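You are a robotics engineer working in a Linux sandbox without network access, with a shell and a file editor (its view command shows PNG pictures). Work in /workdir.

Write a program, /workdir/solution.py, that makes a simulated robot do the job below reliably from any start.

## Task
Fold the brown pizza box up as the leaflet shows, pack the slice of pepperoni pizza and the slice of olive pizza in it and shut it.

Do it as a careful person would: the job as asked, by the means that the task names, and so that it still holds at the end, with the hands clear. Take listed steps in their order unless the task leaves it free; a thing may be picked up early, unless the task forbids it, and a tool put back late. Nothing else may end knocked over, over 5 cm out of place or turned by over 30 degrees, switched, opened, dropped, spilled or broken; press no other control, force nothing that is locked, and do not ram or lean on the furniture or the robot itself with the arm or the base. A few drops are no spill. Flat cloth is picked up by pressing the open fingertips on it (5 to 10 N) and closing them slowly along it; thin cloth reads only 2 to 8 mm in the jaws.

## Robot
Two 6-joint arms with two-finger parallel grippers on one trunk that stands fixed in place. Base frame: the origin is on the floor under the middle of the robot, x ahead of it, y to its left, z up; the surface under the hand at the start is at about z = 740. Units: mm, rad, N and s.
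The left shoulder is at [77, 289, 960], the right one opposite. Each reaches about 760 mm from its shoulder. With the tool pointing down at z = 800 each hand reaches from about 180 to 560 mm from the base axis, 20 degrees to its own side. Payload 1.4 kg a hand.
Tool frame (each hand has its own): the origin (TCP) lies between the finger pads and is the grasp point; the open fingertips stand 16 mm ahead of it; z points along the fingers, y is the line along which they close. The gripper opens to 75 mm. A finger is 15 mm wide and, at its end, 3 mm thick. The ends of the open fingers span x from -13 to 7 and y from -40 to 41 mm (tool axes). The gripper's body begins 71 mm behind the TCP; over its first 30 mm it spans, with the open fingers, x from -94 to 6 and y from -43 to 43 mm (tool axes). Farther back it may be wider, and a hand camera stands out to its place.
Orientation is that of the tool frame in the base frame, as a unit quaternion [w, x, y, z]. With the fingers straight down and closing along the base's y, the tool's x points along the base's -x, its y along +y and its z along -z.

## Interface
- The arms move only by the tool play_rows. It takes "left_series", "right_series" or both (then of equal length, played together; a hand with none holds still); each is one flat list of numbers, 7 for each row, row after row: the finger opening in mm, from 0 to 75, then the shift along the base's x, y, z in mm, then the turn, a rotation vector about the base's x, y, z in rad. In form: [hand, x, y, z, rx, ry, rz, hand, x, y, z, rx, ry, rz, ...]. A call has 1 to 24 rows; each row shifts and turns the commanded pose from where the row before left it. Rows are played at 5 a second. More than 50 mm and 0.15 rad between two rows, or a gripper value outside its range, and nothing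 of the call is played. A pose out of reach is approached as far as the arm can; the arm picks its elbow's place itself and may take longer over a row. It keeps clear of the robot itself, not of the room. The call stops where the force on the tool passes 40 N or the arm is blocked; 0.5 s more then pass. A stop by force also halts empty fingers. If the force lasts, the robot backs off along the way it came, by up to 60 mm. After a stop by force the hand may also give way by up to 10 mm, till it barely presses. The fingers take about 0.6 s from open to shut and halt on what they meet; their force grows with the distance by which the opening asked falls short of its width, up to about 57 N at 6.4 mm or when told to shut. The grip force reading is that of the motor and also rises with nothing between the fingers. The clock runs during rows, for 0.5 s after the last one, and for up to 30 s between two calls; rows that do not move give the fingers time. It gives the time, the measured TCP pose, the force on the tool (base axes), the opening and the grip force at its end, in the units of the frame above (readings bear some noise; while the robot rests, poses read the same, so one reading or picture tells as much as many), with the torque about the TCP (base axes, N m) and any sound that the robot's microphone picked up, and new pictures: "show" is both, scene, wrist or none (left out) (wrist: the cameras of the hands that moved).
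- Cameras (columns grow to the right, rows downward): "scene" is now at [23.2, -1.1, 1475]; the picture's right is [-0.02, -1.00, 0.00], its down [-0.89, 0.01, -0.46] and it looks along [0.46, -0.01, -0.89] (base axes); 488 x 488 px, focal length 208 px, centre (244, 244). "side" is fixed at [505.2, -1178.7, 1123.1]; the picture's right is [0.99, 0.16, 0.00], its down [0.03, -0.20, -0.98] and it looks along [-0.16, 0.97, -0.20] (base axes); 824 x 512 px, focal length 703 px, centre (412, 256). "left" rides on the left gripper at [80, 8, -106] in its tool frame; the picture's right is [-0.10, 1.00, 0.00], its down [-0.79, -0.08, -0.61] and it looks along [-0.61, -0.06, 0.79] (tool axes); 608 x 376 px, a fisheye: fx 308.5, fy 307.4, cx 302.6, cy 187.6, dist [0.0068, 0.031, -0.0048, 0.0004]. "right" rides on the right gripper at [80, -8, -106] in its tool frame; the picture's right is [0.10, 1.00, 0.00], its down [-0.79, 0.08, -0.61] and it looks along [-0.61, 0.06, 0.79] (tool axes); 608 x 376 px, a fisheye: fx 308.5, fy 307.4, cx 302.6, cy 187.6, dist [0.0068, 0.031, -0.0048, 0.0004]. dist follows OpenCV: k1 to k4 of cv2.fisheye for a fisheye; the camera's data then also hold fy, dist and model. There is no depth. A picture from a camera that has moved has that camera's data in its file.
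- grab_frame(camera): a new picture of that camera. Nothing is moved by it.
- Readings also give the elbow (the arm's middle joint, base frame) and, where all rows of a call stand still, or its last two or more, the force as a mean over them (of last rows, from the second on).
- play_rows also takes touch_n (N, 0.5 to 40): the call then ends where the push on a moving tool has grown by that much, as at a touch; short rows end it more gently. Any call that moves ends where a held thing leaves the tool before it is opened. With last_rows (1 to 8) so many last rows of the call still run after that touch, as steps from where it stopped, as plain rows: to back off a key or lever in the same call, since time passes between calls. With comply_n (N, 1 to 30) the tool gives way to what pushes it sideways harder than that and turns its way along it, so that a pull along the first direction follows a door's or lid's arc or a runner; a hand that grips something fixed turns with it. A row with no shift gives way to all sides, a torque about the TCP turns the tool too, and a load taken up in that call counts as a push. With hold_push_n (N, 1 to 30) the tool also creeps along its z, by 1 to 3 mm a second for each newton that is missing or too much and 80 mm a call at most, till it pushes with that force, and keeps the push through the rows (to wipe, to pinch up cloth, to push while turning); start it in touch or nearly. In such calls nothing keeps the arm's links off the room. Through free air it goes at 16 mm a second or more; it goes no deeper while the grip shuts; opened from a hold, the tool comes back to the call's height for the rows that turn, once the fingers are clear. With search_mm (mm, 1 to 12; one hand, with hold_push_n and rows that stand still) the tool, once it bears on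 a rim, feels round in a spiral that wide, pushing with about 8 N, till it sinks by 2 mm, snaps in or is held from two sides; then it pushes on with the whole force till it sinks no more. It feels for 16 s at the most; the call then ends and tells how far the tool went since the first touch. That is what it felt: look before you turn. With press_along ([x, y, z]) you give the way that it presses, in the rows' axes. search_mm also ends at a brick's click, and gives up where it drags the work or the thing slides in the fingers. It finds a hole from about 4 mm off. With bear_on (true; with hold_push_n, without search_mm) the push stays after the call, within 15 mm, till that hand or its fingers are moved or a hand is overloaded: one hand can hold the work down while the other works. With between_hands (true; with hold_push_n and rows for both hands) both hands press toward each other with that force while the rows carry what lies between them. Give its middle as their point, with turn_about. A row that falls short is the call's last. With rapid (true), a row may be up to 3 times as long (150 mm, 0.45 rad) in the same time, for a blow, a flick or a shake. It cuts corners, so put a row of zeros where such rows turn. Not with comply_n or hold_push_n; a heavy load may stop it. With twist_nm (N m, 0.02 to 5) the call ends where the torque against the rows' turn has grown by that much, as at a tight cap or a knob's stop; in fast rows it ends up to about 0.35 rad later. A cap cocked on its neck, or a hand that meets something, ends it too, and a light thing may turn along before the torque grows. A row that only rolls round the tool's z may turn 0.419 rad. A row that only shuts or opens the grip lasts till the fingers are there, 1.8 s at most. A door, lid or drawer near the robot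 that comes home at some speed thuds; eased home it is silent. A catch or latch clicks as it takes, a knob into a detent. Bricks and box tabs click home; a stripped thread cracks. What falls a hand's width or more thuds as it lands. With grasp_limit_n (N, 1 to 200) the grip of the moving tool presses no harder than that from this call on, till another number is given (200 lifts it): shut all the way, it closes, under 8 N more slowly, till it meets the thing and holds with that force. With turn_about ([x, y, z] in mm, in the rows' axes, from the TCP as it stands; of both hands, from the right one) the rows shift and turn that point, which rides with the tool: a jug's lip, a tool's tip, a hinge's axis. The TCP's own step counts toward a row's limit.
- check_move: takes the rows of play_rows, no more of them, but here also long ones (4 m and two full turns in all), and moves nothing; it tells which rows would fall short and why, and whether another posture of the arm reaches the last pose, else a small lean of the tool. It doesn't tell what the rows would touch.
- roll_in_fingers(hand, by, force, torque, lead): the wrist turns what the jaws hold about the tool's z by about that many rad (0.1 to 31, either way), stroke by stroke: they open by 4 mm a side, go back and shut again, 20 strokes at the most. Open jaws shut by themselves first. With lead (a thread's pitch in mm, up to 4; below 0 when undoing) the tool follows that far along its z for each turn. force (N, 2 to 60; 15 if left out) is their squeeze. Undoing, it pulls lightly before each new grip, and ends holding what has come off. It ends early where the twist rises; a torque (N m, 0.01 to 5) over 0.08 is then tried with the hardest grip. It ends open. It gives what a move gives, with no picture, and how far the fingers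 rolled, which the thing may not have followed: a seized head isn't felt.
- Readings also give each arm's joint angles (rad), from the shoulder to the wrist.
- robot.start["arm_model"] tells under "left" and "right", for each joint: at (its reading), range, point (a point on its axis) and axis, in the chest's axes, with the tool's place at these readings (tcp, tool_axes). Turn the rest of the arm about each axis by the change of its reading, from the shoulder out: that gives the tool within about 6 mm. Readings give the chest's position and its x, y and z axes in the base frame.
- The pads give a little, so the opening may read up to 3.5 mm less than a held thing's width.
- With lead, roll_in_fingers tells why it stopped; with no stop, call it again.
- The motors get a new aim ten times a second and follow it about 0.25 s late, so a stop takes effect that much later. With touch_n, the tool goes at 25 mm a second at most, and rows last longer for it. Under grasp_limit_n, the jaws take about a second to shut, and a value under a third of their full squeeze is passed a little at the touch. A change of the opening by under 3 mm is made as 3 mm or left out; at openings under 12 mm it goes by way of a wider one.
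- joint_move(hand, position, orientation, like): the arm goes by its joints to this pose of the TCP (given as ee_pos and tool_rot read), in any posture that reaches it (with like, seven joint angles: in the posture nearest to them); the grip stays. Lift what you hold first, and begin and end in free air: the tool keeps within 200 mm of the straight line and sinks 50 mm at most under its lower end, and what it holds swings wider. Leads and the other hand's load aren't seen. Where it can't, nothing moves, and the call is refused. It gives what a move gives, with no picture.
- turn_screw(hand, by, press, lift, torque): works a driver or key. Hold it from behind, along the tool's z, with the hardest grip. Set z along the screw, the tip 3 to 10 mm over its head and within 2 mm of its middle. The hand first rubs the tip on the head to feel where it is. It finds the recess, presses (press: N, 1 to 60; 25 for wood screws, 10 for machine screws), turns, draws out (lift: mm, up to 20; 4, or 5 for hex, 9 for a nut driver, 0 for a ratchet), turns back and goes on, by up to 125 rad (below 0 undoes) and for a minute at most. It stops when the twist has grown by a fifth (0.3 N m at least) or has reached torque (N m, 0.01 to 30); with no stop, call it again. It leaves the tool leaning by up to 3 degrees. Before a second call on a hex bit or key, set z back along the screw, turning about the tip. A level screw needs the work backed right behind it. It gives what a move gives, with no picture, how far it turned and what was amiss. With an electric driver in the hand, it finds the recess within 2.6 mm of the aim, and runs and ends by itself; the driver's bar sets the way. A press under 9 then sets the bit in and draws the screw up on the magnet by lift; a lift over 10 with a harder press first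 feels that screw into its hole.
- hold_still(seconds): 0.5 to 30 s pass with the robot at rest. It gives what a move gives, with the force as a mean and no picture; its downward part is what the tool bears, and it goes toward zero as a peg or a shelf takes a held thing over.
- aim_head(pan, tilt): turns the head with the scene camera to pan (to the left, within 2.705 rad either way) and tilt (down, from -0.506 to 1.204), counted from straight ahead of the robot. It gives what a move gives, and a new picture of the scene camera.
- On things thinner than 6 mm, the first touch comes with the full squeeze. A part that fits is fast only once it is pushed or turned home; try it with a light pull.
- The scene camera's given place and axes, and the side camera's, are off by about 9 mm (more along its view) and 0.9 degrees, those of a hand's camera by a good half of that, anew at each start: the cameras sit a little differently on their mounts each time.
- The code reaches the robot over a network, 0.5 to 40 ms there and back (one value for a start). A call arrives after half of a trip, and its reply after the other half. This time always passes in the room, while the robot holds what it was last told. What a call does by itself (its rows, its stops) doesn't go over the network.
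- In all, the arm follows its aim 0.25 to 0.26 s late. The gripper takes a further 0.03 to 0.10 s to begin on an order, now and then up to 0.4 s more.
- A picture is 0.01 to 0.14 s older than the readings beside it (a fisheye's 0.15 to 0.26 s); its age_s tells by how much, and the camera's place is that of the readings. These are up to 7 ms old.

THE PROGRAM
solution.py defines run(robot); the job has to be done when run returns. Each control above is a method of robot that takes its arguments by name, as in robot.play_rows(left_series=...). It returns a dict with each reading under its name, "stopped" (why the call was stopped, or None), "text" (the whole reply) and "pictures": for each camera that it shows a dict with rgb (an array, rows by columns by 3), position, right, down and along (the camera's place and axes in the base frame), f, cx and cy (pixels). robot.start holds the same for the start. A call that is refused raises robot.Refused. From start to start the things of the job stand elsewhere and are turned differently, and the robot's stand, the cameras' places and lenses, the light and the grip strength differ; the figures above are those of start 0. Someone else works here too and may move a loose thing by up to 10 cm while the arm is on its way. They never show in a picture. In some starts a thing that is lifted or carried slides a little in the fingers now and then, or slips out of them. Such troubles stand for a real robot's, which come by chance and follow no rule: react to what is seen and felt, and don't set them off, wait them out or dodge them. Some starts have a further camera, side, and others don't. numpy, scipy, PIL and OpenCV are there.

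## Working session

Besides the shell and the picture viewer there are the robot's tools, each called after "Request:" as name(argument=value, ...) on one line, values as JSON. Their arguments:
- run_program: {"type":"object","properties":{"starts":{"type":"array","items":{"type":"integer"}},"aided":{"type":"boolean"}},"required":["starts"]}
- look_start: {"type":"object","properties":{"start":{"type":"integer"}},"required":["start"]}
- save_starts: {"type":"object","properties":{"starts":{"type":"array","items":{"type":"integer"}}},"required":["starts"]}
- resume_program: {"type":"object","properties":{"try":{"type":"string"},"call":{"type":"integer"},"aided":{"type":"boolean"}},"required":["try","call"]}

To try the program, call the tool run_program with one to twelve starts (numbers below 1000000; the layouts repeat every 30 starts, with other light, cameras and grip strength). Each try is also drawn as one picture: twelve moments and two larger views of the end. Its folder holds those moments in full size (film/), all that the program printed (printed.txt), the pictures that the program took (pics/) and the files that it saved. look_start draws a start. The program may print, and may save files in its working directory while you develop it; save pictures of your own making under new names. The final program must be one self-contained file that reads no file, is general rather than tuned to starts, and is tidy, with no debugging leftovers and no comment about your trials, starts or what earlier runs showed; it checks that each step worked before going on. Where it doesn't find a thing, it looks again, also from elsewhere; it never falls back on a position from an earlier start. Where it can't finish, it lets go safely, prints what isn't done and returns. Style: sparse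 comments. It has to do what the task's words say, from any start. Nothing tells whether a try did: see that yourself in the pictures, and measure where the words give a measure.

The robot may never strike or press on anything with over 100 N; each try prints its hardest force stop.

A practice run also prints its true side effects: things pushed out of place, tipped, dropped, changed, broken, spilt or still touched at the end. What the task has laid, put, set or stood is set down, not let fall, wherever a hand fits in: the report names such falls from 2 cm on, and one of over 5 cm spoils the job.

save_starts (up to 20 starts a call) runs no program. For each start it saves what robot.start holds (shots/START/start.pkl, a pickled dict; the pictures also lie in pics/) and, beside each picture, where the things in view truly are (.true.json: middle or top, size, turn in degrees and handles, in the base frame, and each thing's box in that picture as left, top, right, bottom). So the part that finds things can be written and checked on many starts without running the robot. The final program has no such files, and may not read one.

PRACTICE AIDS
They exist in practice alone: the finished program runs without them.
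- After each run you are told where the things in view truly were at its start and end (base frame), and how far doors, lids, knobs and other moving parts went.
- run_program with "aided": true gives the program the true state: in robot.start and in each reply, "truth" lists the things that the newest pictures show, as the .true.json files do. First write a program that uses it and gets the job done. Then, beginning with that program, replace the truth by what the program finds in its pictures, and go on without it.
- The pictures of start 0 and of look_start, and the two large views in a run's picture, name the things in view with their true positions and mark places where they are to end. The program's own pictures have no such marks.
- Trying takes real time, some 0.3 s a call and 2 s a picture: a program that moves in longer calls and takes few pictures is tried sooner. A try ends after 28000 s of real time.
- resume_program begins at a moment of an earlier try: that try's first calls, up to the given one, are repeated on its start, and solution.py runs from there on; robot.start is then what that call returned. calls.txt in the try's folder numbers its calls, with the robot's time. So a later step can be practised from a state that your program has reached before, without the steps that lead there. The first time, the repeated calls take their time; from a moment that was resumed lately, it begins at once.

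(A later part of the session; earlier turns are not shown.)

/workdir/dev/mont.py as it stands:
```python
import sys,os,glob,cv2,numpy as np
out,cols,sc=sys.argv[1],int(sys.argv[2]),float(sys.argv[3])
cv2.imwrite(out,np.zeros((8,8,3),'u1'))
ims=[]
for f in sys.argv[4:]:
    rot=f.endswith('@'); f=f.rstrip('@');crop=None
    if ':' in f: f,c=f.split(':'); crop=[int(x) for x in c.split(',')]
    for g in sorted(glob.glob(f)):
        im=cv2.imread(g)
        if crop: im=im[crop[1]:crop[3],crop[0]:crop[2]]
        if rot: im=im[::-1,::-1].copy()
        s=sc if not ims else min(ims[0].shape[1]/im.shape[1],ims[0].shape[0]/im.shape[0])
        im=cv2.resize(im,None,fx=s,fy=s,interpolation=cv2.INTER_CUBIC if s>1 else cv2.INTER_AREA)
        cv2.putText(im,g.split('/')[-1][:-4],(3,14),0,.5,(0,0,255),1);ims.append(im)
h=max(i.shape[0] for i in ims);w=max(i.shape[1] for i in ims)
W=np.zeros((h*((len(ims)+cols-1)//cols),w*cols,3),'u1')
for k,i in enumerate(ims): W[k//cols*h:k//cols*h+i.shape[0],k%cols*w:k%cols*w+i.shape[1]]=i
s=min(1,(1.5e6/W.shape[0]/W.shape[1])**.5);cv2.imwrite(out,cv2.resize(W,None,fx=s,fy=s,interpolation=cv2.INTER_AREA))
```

View /workdir/runs/129_start308/film.png

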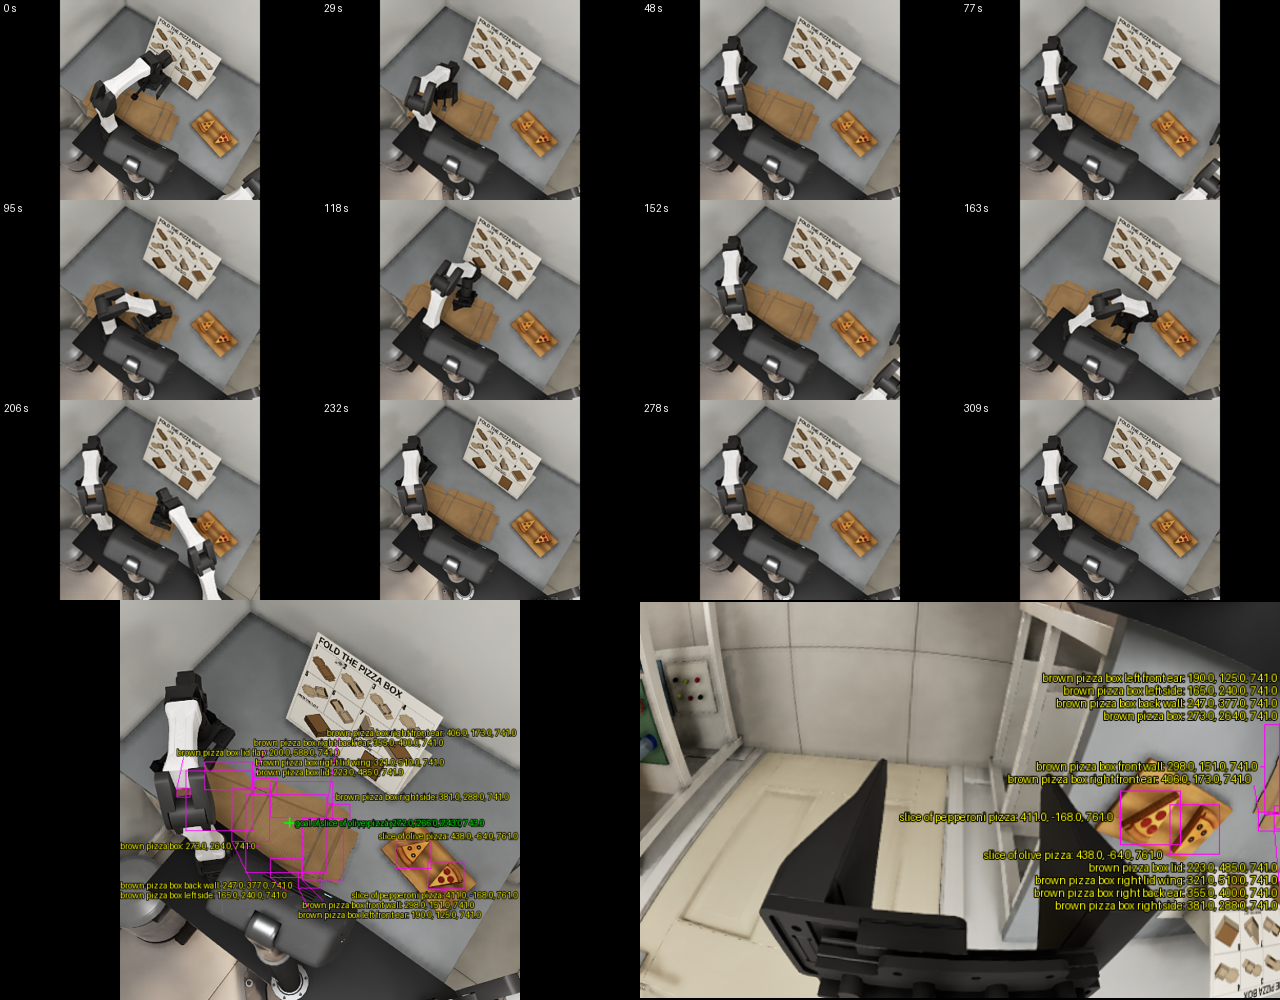

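```bash
cd /workdir && sed -n 1,156p src/g_job.py; cat runs/129_start308/pics/003_scene.json; head -12 runs/129_start308/calls.txt | cut -c1-200; R=runs/129_start308/pics; python3 dev/mont.py /tmp/m.png 4 0.6 $R/003_scene.png $R/006_left.png $R/010_left.png $R/015_left.png $R/020_left.png $R/024_left.png $R/028_left.png $R/034_right.png $R/038_right.png $R/041_right.png $R/045_right.png $R/048_right.png
```

```text
KINDS = "pepperoni", "olive"
SLICE_RIM = np.vstack([np.linspace((0, -49.5, 0), (side * 31.4, 44.4, 0), 12) for side in (1, -1)]
                      + [grid(range(-20, 21, 10), [49], [0])])
SLICE_WEIGHT = vec(0, 17, 0)
SIDES, FRONT_EARS, BACK_EARS, WINGS = (
    [(name, 1), (name, -1)] for name in ("side", "front ear", "back ear", "wing"))
FRONT = "front", "top", "inner"
ROLLED = dict.fromkeys((*FRONT, *SIDES, *FRONT_EARS), (90, 0))
UNROLLED = [{**dict(zip(FRONT, folds)), **dict.fromkeys(SIDES, (76, 3)),
             **dict.fromkeys(FRONT_EARS, (86, 7))}
            for folds in ([(46, 9), (45, 12), (52, 12)], [(45, 9), (38, 12), (5, 8)],
                          [(38, 10), (4, 5), (2, 3)], [(0, 0)] * 3)]
SHUT = {"back": (88, 1), "lid": (94, 3), "flap": (85, 0), **dict.fromkeys(WINGS, (93, 0))}
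OPEN = [{"back": (back, 8), "lid": (lid, 8), "flap": (flap, 9)} for back, lid, flap in (
    (52, 55, 28), (52, 55, 58), (38, 42, 50), (42, 22, 58), (42, 2, 58), (18, 0, 58))]


def room_in_box(places):
    """How far slices at these places in the box keep from where the wings and the flap go."""
    return (vec(79, 80) - np.abs(placed(places, SLICE_RIM)[..., :2] - vec(0, 2))).min((-1, -2))


def fingers_fit(place):
    """Whether the open fingers find room beside a slice at that place in the box."""
    return np.abs(placed(place, grid((-42, 42), (-10, 30), [0]))[:, :2]).max() < 84


def free_berths(taken):
    """The best place in the box for each turn of a slice, beside one that is or will be there."""
    berths = []
    for angle in rad(np.arange(0, 360, 30)):
        places = grid(*[np.arange(-48, 49, 6)] * 2, [angle])
        opposite = places * vec(-1, -1, 1) + np.pi * Z
        others = placed(opposite if taken is None else taken[None], SLICE_RIM)
        between = norm(placed(places, SLICE_RIM)[:, :, None] - others[:, None], axis=-1).min((1, 2))
        room = np.minimum(room_in_box(places), between - 11)
        berths.append((places[room.argmax()], room.max()))
    return [(place, room) for place, room in berths if room > 1]


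class Job(Rig):
    """The steps of the job; each looks first, acts, and tells whether it has worked."""

    def __init__(self, robot):
        super().__init__(robot)
        self.planner, self.lowered, self.outcomes = Planner(self), False, ()
        self.walls, self.laid, self.slices, self.board, self.leaflet = [], set(), {}, None, None

    def track(self, view, hinges=(), held=False):
        return self.box.locate(view, hinges, held) > 0.3

    def still_picture(self, arm):
        arm.wait(2)
        self.play()
        return self.picture(arm.side)

    def box_picture(self, arm):
        """A hand's picture, in which other things of the card's colour are marked, too."""
        view = self.still_picture(arm)
        board = grid((-82, 0, 82), range(-132, 133, 66), (0, 22))
        view.paint(view.free, placed(self.board, board), 0)
        if arm.load:
            (p, r), grip = arm.pose(), arm.load[0]
            rim = np.vstack([SLICE_RIM * vec(1.3, 1.2, 1) + height * Z for height in (-8, 24)])
            view.paint(view.free, p + (rim - grip.p) @ grip.r @ r.T, 0)
        return view

    def glance(self, arm, *hinges, held=False):
        return self.track(self.box_picture(arm), hinges, held)

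    def look(self, arm, *hinges):
        """Check on the box; where the picture shows too little of it, also from elsewhere."""
        before, posture, opening = self.box.place, arm.q_plan, arm.opening
        if not self.glance(arm, *hinges):
            self.inspect(arm, within(before, arm.pose()[0]) * vec(0.7, 0.7, 0) + 20 * Z, *hinges)
        if apart(before, self.box.place) > 40:
            raise Failed("the box has moved")
        if arm.q_plan is not posture:
            arm.grip(opening)
            self.travel(arm, posture)

    def viewpoint(self, arm, spot, place=None, unlike=(), distances=(110, 160)):
        """Bring a hand's camera over a spot, in a posture near the present one or unlike some."""
        ways = Viewer.ways(spot, distances)
        marks, q = self.planner.rate(arm, ways, self.box.place if place is None else place)
        marks += np.minimum(self.room(arm, q[:, 0]), 0) * 3
        if len(unlike):
            marks += 12 * np.min([norm((q[:, 0] - old) * vec(1, 1, 1, 1, 2, 0.6), axis=1)
                                  for old in unlike], 0)
        else:
            marks -= 3 * norm(q[:, 0] - arm.q, axis=1)
        if marks.max() < -60:
            raise OutOfReach(f"the {arm.side} camera can't get near")
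        self.visit(arm, ways[marks.argmax()].pose, place)

    def inspect(self, arm, spot, *hinges):
        tried = []
        for _ in range(3):
            if arm.load:
                arm.shift(40 * Z, step=14)
            else:
                self.viewpoint(arm, spot, unlike=tried)
            if self.glance(arm, *hinges):
                return
            tried.append(arm.q)
        raise Failed("the box can't be made out")

    def outcome(self, arm):
        """Look which of its possible outcomes a move has had."""
        tried = []
        self.box.loosen(3)
        for _ in range(4):
            self.viewpoint(arm, vec(0, -40, 35), unlike=tried)
            state = self.box.recognise(self.box_picture(arm), self.outcomes, len(tried) < 2)
            if state:
                self.outcomes = ()
                return state
            tried.append(arm.q)
        raise Failed("the box can't be made out")

    def hand_for(self, place):
        return min(self.arms.values(), key=lambda arm: norm(arm.chain.foot[:2] - place[:2]))

    def overview(self):
        """A scene picture with the arms out of the way, and the box's place in it."""
        for arm in self.arms.values():
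            self.park(arm)
        for pan, tilt in ((0.4, 1.1), (-0.4, 1.1), (0, 0.9), (0, 1.1)):
            scene = self.picture("scene")
            place, mark = find_box(scene, self.box.folds)
            if mark > 0.33:
                return scene, vec(*place[:2], wrap(place[2]))
            with suppress(self.robot.Refused, AttributeError):
                self.robot.aim_head(pan=pan, tilt=tilt)
        raise Failed("the box isn't in sight")

    def find_again(self):
        def examine():
            arm = self.hand_for(self.box.place)
            self.park(self.other(arm))
            if self.outcomes:
                self.outcome(arm)
            else:
                self.inspect(arm, 20 * Z)

        self.box.loosen(8)
        try:
            examine()
        except Failed:
            scene, place = self.overview()
            if abs(wrap(place[2] - self.box.place[2])) > 1:
                place = self.box.place
            self.box.x[:3] = slide_to_fit(scene, place, self.box.folds, (), 126)
            self.box.loosen(15)
            examine()

{"position": [-105.8, -118.6, 2206.1], "right": [0.5876, -0.8092, 0.0], "down": [-0.7487, -0.5437, -0.3794], "along": [0.307, 0.2229, -0.9252], "f": 667.2, "cx": 244.0, "cy": 244.0, "age_s": 0.101}1 2.9 s play_rows
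2 4.6 s play_rows
3 4.6 s grab_frame
4 7.5 s play_rows
5 8.4 s play_rows
6 8.4 s grab_frame
7 13.6 s play_rows
8 14.5 s play_rows
9 14.5 s grab_frame
10 20.5 s play_rows
11 21.8 s play_rows
12 22.7 s play_rows
```

View /tmp/m.png

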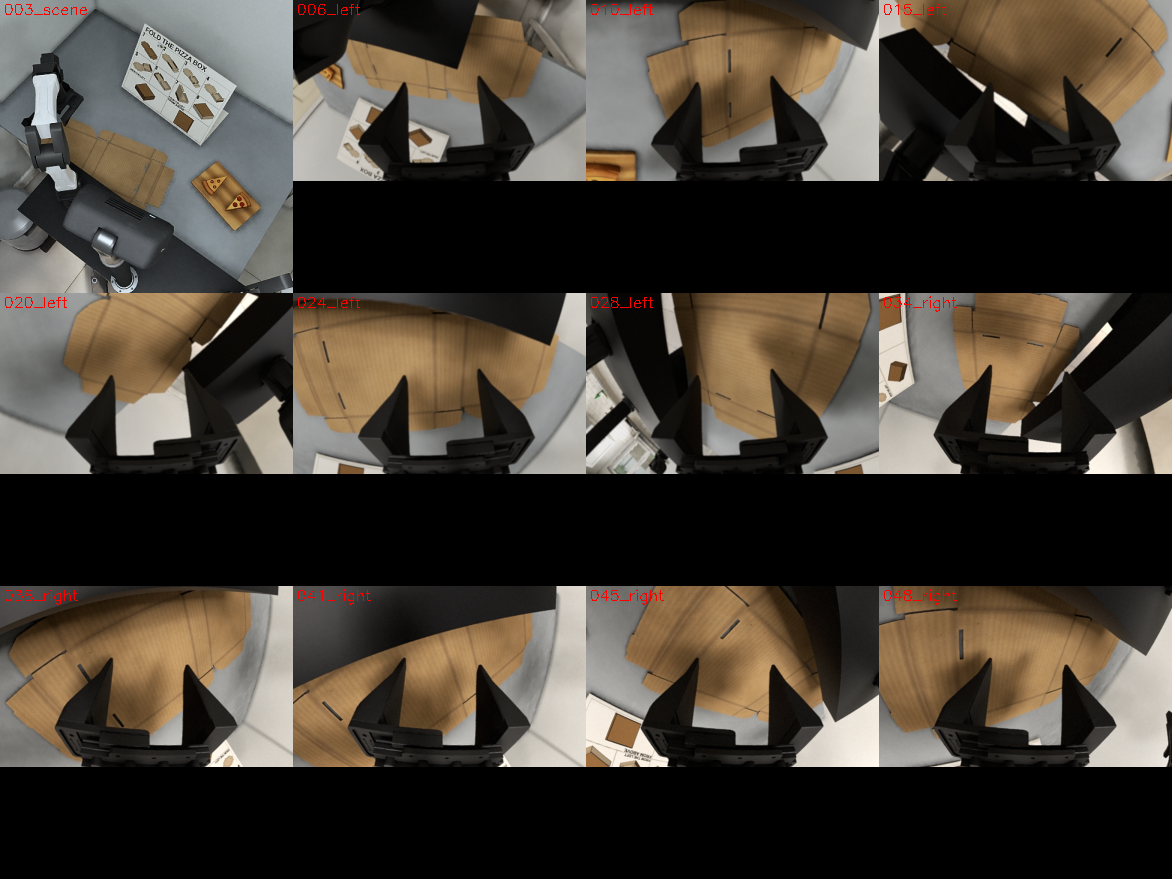

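```bash
cd /workdir && cat src/c_find.py | sed -n 1,260p; sed -n 199,240p src/d_rig.py; cat dev/ld.py dev/ev.py | head -80
```

```text
BOARD = vec(70, 120, 12)
SHEET = vec(135, 210, 265)
SLICE_TOP, CRUST_TOP, SLICE_LENGTH, SLICE_TAPER = 13.8, 18.0, 99.0, rad(18.5)
TOPPINGS = np.array([[0, -9, 0], [-11.6, 17, 0], [10.7, 14.5, 0]])
UPTURNED = "upturned"
LEVEL = np.eye(3)
# How a slice lies: its place, the height of its underside there, and its tilt or squash.
Lie = namedtuple("Lie", "place floor shape", defaults=[LEVEL])
TOPPING_RADII = {"pepperoni": (0, 9.5), "olive": (2.4, 6.3)}


def grid(*axes):
    return np.stack(np.meshgrid(*axes, indexing="ij"), -1).reshape(-1, len(axes)).astype(float)


def placed(places, points):
    """Points of a thing in the base frame, for stacked places (x, y, turn) on the table."""
    x, y, angle = (np.asarray(places)[..., i, None] for i in range(3))
    c, s, (u, v, w) = np.cos(angle), np.sin(angle), points.T
    return np.stack([x + c * u - s * v, y + s * u + c * v, TABLE + w + 0 * x], -1)


def within(frame, place):
    """A place as seen from another one."""
    return (place - frame) @ turn(Z, frame[2])


def apart(a, b):
    return np.hypot(norm((a - b)[..., :2], axis=-1), 150 * wrap((a - b)[..., 2]))


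def best_place(score, seeds, spread, known=None):
    """Climb from the best seeds to the highest score; a known place stays unless clearly beaten."""
    random = np.random.default_rng(0)
    marks = np.concatenate([score(part) for part in np.array_split(seeds, len(seeds) // 1000 + 1)])
    places = seeds[np.argsort(-marks)[:16]]
    for share in 0.62 ** np.arange(8):
        strays = np.r_[np.zeros((1, 3)), random.normal(0, share, (40, 3)) * spread]
        tried = places[:, None] + strays
        marks = score(tried)
        keep = np.argsort(-marks.max(1))[:len(places) * 2 // 3 + 1]
        places = tried[keep, marks[keep].argmax(1)]
    if known is not None and marks.max() < max(score(known) + 0.3, 0.55):
        return known, score(known)
    return places[0], marks.max()


def contrast(view, image, inner, outer):
    """A score of places: how much more the image holds at the inner points than at the outer."""
    def mean(places, points):
        return view.pick(image, placed(places, points)).mean(-1)

    return lambda places: (mean(places, inner) - mean(places, outer)) / 2


def find_box(view, folds):
    shadow = np.zeros((200, 200), "u1")
    for name, (p, r) in panel_frames(None, folds).items():
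        corners = p + PANELS[name][3] @ r.T
        cv2.fillPoly(shadow, [np.int32(np.round(corners[:, :2] / 5 + 100))], 1)
    depth = cv2.blur(shadow.astype("f4"), (11, 11))
    inner, outer = (np.c_[np.argwhere(band)[::13, ::-1] * 5.0 - 500, np.zeros(-(-band.sum() // 13))]
                    for band in ((shadow > 0) & (depth < 0.99), (shadow == 0) & (depth > 0.01)))
    seeds = grid(np.arange(175, 700, 30), np.arange(-500, 550, 30), rad(np.arange(-180, 180, 10)))
    return best_place(contrast(view, view.brown, inner, outer), seeds, vec(12, 12, 0.07))


def find_board(view, frames, known=None):
    brown = view.brown.copy()
    for name, (p, r) in frames.items():
        view.paint(brown, p + PANELS[name][3] @ r.T, 0)
    spots = grid(np.arange(-77, 78, 14), np.arange(-127.5, 128, 15), BOARD[2:])
    depth = (BOARD - np.abs(spots))[:, :2].min(1)
    score = contrast(view, brown, spots[(depth > 0) & (depth < 25)], spots[depth < 0])
    seeds = grid(np.arange(175, 800, 25), np.arange(-550, 550, 25), rad(np.arange(0, 180, 18)))
    return best_place(score, seeds, vec(10, 10, 0.12), known)


def find_leaflet(views, known=None):
    """The middle of the foot of the white, printed sheet that leans beyond the work."""
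    rim = np.array([[t, side, 0, side] for t in np.linspace(0.05, 0.9, 7) for side in (-1, 1)]
                   + [[0, t, -1, 0] for t in np.linspace(-0.95, 0.95, 16)]
                   + [[1, t, 1, 0] for t in np.linspace(-0.9, 0.9, 6)])
    plane = np.array([SHEET * vec(1, 0, 1), SHEET * Y])
    spots, out = rim[:, :2] @ plane, rim[:, 2:] @ unit(plane)
    whites = [np.where(view.free & (view.brown < 0), np.log(view.smooth.min(2) + 10), np.nan)
              for view in views]
    face = grid(np.linspace(0.2, 0.8, 4), np.linspace(-0.7, 0.7, 6)) @ plane
    blank = cv2.morphologyEx(views[0].green, cv2.MORPH_GRADIENT, np.ones((13, 13))) < 0.25

    def score(places):
        total = -views[0].pick(blank * views[0].free, placed(places, face)).mean(-1) / 2
        for view, white in zip(views, whites):
            for width in (5, 14):
                inner, outer = (view.pick(white, placed(places, spots + side * width * out), np.nan)
                                for side in (-1, 1))
                total += np.nan_to_num(np.clip((inner - outer) / 0.2, -0.3, 1)).mean(-1) / 2
        return total

    seeds = grid(np.arange(400, 900, 20), np.arange(-400, 600, 40), rad(np.arange(-48, 49, 6)))
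    return best_place(score, seeds, vec(10, 20, 0.05), known)


def board_blocks(place):
    """The board, and the food that lies within its rim."""
    return [block(vec(*place[:2], TABLE), turn(Z, place[2]), -size, size)
            for size in (BOARD, BOARD + vec(-14, -22, CRUST_TOP))]


def finger_block(place):
    """The room that the fingers need round a slice."""
    return block(vec(*place[:2], TABLE), turn(Z, place[2]), (-54, -52, -150), (54, 56, 150))


def leaflet_block(place):
    r = turn(Z, place[2]) @ turn(Y, np.arctan2(SHEET[0], SHEET[2]))
    return block(vec(*place[:2], TABLE), r, (-6, -SHEET[1] - 15, 0), (150, SHEET[1] + 15, 305))


def find_table_edge(view, place):
    """A point on the table's near edge, or where the trunk hides the table, and its normal."""
    light, middle = np.log(view.smooth[..., 2] + 20), vec(*place[:2], TABLE)
    plain = cv2.erode(view.free * (view.brown < 0.9), np.ones((5, 5), "u1"))
    reach, found = np.arange(50, max(place[0] - 170, 60), 1.5), []
    for angle in rad(np.arange(-4, 4.1, 0.25)):
        normal = turn(Z, angle) @ -X
        lines = (middle + reach[:, None, None] * normal
                 + np.linspace(place[1] - 500, place[1] + 330, 150)[:, None] * cross(Z, normal))
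        pixels, seen = view.pixel(lines), view.pick(plain, lines) > 0
        across = 1.5 * unit(view.pixel(lines + normal) - pixels)
        before, step, after = np.abs(np.diff(
            [cv2.blur(sample(light, pixels + by * across), (5, 1)) for by in (-3, -1, 1, 3)],
            axis=0))
        share = (seen & (step > before + after / 2 + 0.03)).sum(1) / (seen.sum(1) + 15)
        found += [(far - 80 * mark, far, angle) for far, mark in zip(reach, share) if mark > 0.5]
        if angle == 0:
            found.append(
                (np.inf, reach[view.pick(view.free, lines).sum(1) > 15].max(initial=50), 0))
    _, far, angle = min(found)
    normal = turn(Z, angle) @ -X
    return middle + far * normal, normal


def slice_spots(extent, margin):
    """Points on a slice's top, how far they are from its tip, and how far beyond its outline."""
    spots = grid(np.arange(-44, 45, 2.2), np.arange(-61.2, 62, 2.2), [SLICE_TOP])
    across, along = np.abs(spots[:, 0]), spots[:, 1] + SLICE_LENGTH / 2
    radius = np.hypot(across, along)
    beyond = np.maximum(across * np.cos(SLICE_TAPER) - along * np.sin(SLICE_TAPER), radius - extent)
    return (values[beyond < margin] for values in (spots, radius, beyond))


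def slice_pattern(kind, extent):
    """Points on a slice, the soft shadows that may lie on them, and their own brightness."""
    spots, radius, _ = slice_spots(extent, -1)
    nearest = norm((spots[:, None] - TOPPINGS)[..., :2], axis=2).min(1)
    light = np.where(nearest == np.clip(nearest, *TOPPING_RADII[kind]), -1.3,
                     np.interp(radius, [81, 83, 86, 89], [0, -0.9, -0.8, -0.35]))
    u, v, _ = spots.T / 50
    powers = [u ** i * v ** j for i in range(4) for j in range(4 - i)]
    shades = np.linalg.qr(np.transpose(powers))[0]
    return spots, shades, unit(light - light @ shades @ shades.T)


def slice_score(view, kind, floor, shape=LEVEL, extent=96):
    """A score of places: how well the picture matches a slice there."""
    if kind == UPTURNED:
        spots, _, beyond = slice_spots(SLICE_LENGTH, 11)
        spots = spots * vec(1, 1, 0.7) @ shape.T + floor * Z
        return contrast(view, 2.4 * view.redness, spots[beyond < 0], spots[beyond > 3])
    spots, shades, pattern = slice_pattern(kind, extent)

    def score(places):
        seen = view.pick(view.green, placed(places, spots @ shape.T + floor * Z))
        seen = seen - seen @ shades @ shades.T
        return seen @ pattern / np.sqrt(dot(seen, seen) + 0.01 * len(spots))

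    return score


def find_slice(view, kind, floor, middle, span):
    """The place of a slice that lies on a floor of that height, and how well it matches."""
    score, steps = slice_score(view, kind, floor), np.arange(-span - 50, span + 50, 2.0)
    if kind == UPTURNED:
        seeds = grid(middle[0] + steps[25:-25:6], middle[1] + steps[25:-25:6],
                     rad(np.arange(-180, 180, 20)))
        red = view.pick(view.redness, placed(seeds, TOPPINGS + Z * (floor + SLICE_TOP))).sum(1)
        return best_place(score, seeds[np.argsort(-red)[:1500]], vec(5, 5, 0.12))
    ground = grid(middle[0] + steps, middle[1] + steps, [TABLE + floor + SLICE_TOP])
    flat = view.pick(view.green, ground).reshape(len(steps), -1).astype(float)
    (spots, _, pattern), seeds = slice_pattern(kind, 96), []
    for angle in rad(np.arange(-180, 180, 9)):
        x, y, _ = turn(Z, angle) @ spots.T
        kernel, area = (np.histogram2d(x, y, np.arange(-57, 58, 2), weights=weights)[0]
                        for weights in (pattern, np.full(len(x), 1 / len(x))))
        spread = cv2.filter2D(flat ** 2, -1, area) - cv2.filter2D(flat, -1, area) ** 2
        match = cv2.filter2D(flat, -1, kernel) / np.sqrt(spread + 0.01)
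        peaks = np.flatnonzero(match == cv2.dilate(match, np.ones((5, 5), "u1")))
        seeds += [[*ground[i, :2], angle] for i in peaks[np.argsort(-match.flat[peaks])[:20]]]
    return best_place(score, np.array(seeds), vec(2, 2, 0.08))


def gauge_slice(view, kind, lies, extent=96):
    """The best match near some ways in which a slice may lie, and its mark."""
    around, fits = grid(*[np.arange(-21, 22, 3)] * 2, rad([-10, 0, 10])), []
    for place, floor, shape in lies:
        score = slice_score(view, kind, floor, shape, extent)
        found, mark = best_place(score, place + around, vec(1.5, 1.5, 0.05))
        fits.append((Lie(found, floor, shape), mark))
    return max(fits, key=lambda fit: fit[1])
    def park(self, arm):
        if np.abs(arm.q_plan - PARKED).max() > 0.02:
            arm.push = np.zeros(6)
            self.travel(arm, PARKED)

    def picture(self, camera):
        """A new picture, in which the robot's own parts are marked."""
        view = self.box.aim(View(self.robot.grab_frame(camera=camera)["pictures"][camera], camera))
        around = unit(grid(*[(-1, 0, 1)] * 3))
        rows, cols = view.free.shape
        pixels = np.stack(np.meshgrid(np.arange(2, cols, 4), np.arange(2, rows, 4)), -1)
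        beside = [(np.abs(view.ground(pixels, z)[..., :2]) > TRUNK[0][2][:2] + 8).any(-1)
                  for z in (793, 820)]
        view.free = cv2.resize(np.all(beside, 0).astype("u1"), (cols, rows))
        for arm in self.arms.values():
            p, r = arm.pose()
            for side in (1, -1):
                view.paint(view.free, p + (FINGER + arm.width / 2 * Y) * vec(1, side, 1) @ r.T, 0)
            view.paint(view.free, p + grid((8, -45, -96), (-68, 0, 68), (-68, -90)) @ r.T, 0)
            if arm.side != camera:
                balls = arm.balls(arm.q)[:, None] + around * (Chain.RADII[:, None, None] + 4)
                upper = arm.chain.frames(arm.q)[2][1:3, None] + 48 * around
                hand = balls[8:13], balls[12:15], balls[[12, 15, 16, 17]]
                for part in (*hand, balls[17:23], upper):
                    view.paint(view.free, part.reshape(-1, 3), 0)
        return view
import json,glob,pickle,sys,time
for f in sorted(glob.glob('/workdir/src/[a-y]_*.py')): exec(open(f).read())
np.set_printoptions(precision=1,suppress=True,linewidth=200)
def shot(s):
    T={}
    for f in glob.glob(f'/workdir/shots/{s}/pics/*.true.json'):
        for t in json.load(open(f))['things']: T[t['name']]=t
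    return pickle.load(open(f'/workdir/shots/{s}/start.pkl','rb')),T
def sheet(ims,cols,path='/workdir/dev/o.png',px=1.6e6):
    h=max(i.shape[0] for i in ims);w=max(i.shape[1] for i in ims);W=np.zeros((h*((len(ims)+cols-1)//cols),w*cols,3),'u1')
    for k,i in enumerate(ims): W[k//cols*h:k//cols*h+i.shape[0],k%cols*w:k%cols*w+i.shape[1]]=i
    s=min(1,(px/W.shape[0]/W.shape[1])**.5);cv2.imwrite(path,cv2.resize(W,None,fx=s,fy=s,interpolation=cv2.INTER_AREA)[...,::-1])
"""Offline access to recorded pictures."""
import os;os.environ['OMP_NUM_THREADS']=os.environ['OPENBLAS_NUM_THREADS']='1'
exec(open('/workdir/dev/ld.py').read())
cv2.setNumThreads(1)
def short(n): return n if isinstance(n,str) else ''.join(w[0] for w in n[0].split())+('+' if n[1]>0 else '-')
class Fake:
    class Refused(Exception): pass
    def play_rows(s,**k): return {}
    def grab_frame(s,camera): return {'pictures':{camera:s.pic}}
_J={}
def job_of(run):
    if run not in _J:
        f=Fake();f.start=pickle.load(open(sorted(glob.glob(run+'/ck*.pkl') or glob.glob('/workdir/runs/*'+run[run.rindex('_'):]+'/ck*.pkl'))[0],'rb'))[2];_J[run]=Job(f)
    return _J[run]
def load(path):
    if not path.endswith('pkl'):
        a,b,c=path.split(':');path=f'/workdir/runs/{int(a):03d}_start{b}/v/{int(c):04d}.pkl'
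    rec=pickle.load(open(path,'rb'));job=job_of(path[:path.index('/v/')])
    rec['id']=':'.join(str(int(v)) for v in re.findall(r'(\d+)_start(\d+)/v/(\d+)',path)[0])
    job.robot.pic=dict(rec['pic'],rgb=cv2.imread(path[:-4]+'_'+rec['cam']+'.jpg')[...,::-1].copy())
    job.box.adopt(rec['x'].copy(),rec['cov'].copy())
    for k,(q,d,w) in rec['arms'].items(): a=job.arms[k];a.q=a.q_plan=q;a.drift=d;a.width=w
    job.board=rec.get('board')
    if job.board is None:
        run=path[:path.index('/v/')];job.board=pickle.load(open(sorted(glob.glob(run+'/ck*.pkl') or glob.glob('/workdir/runs/*'+run[run.rindex('_'):]+'/ck*.pkl'))[0],'rb'))[4][0]['board']
    job.box.fixed=rec.get('fixed',set());job.still_picture=lambda a:job.picture(a.side)
    return job,job.picture('scene') if rec['cam']=='scene' else job.box_picture(job.arms[rec['cam']]),rec
def draw(view,frames,col=(0,255,0),im=None,k=1):
    im=cv2.resize(view.rgb,None,fx=k,fy=k,interpolation=cv2.INTER_CUBIC) if im is None else im
    for j,(name,(p,r)) in enumerate(frames.items()):
        o=p+PANELS[name][3]@r.T
        for a,b in zip(o,np.roll(o,-1,0)):
            P=a+(b-a)*np.linspace(0,1,int(norm(b-a)/3)+2)[:,None];h=cast(frames,view.p,unit(P-view.p));h[:,j]=np.inf
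            for u in view.pixel(P[h.min(1)>norm(P-view.p,axis=1)-2]):
                if view.inside(u,0): u=((u+.5)*k).astype(int);im[u[1]:u[1]+2,u[0]:u[0]+2]=col
    return im
def label(im,t):
    cv2.putText(im,t,(4,16),0,.55,(0,0,0),3);cv2.putText(im,t,(4,16),0,.55,(255,255,0),1);return im
def paths(pat='06[1-4]*'): return sorted(glob.glob(f'/workdir/runs/{pat}/v/*.pkl'))
def ck(run,i):
    n,first,start,A,D=pickle.load(open(f'/workdir/runs/{run}/ck{i}.pkl','rb'));f=Fake();f.start=start;job=Job(f)
    for o,d in zip((job,job.left,job.right,job.box),D): vars(o).update(d)
    return job
def relook(i,k=1):
    job,v,rec=load(i);job.box.fixed=rec.get('fixed',set());f0=job.box.frames();im=draw(v,f0,(0,128,255),k=k)
    w=job.box.locate(v,rec['hinges'] or (),rec.get('held',False));x=job.box.x
    e=' '.join(f'{short(h)}={a:.0f}{job.box.angle(h)-a:+.0f}' for h,a in rec['live'].items() if abs(job.box.angle(h)-a)>4)
    print(i,f'{w:.2f}',None if rec['place'] is None else np.round((job.box.place-rec['place']-rec['offset'])*vec(1,1,57.3),1),e)
    return label(draw(v,job.box.frames(),im=im,k=k) if w>.3 else im,i)
```

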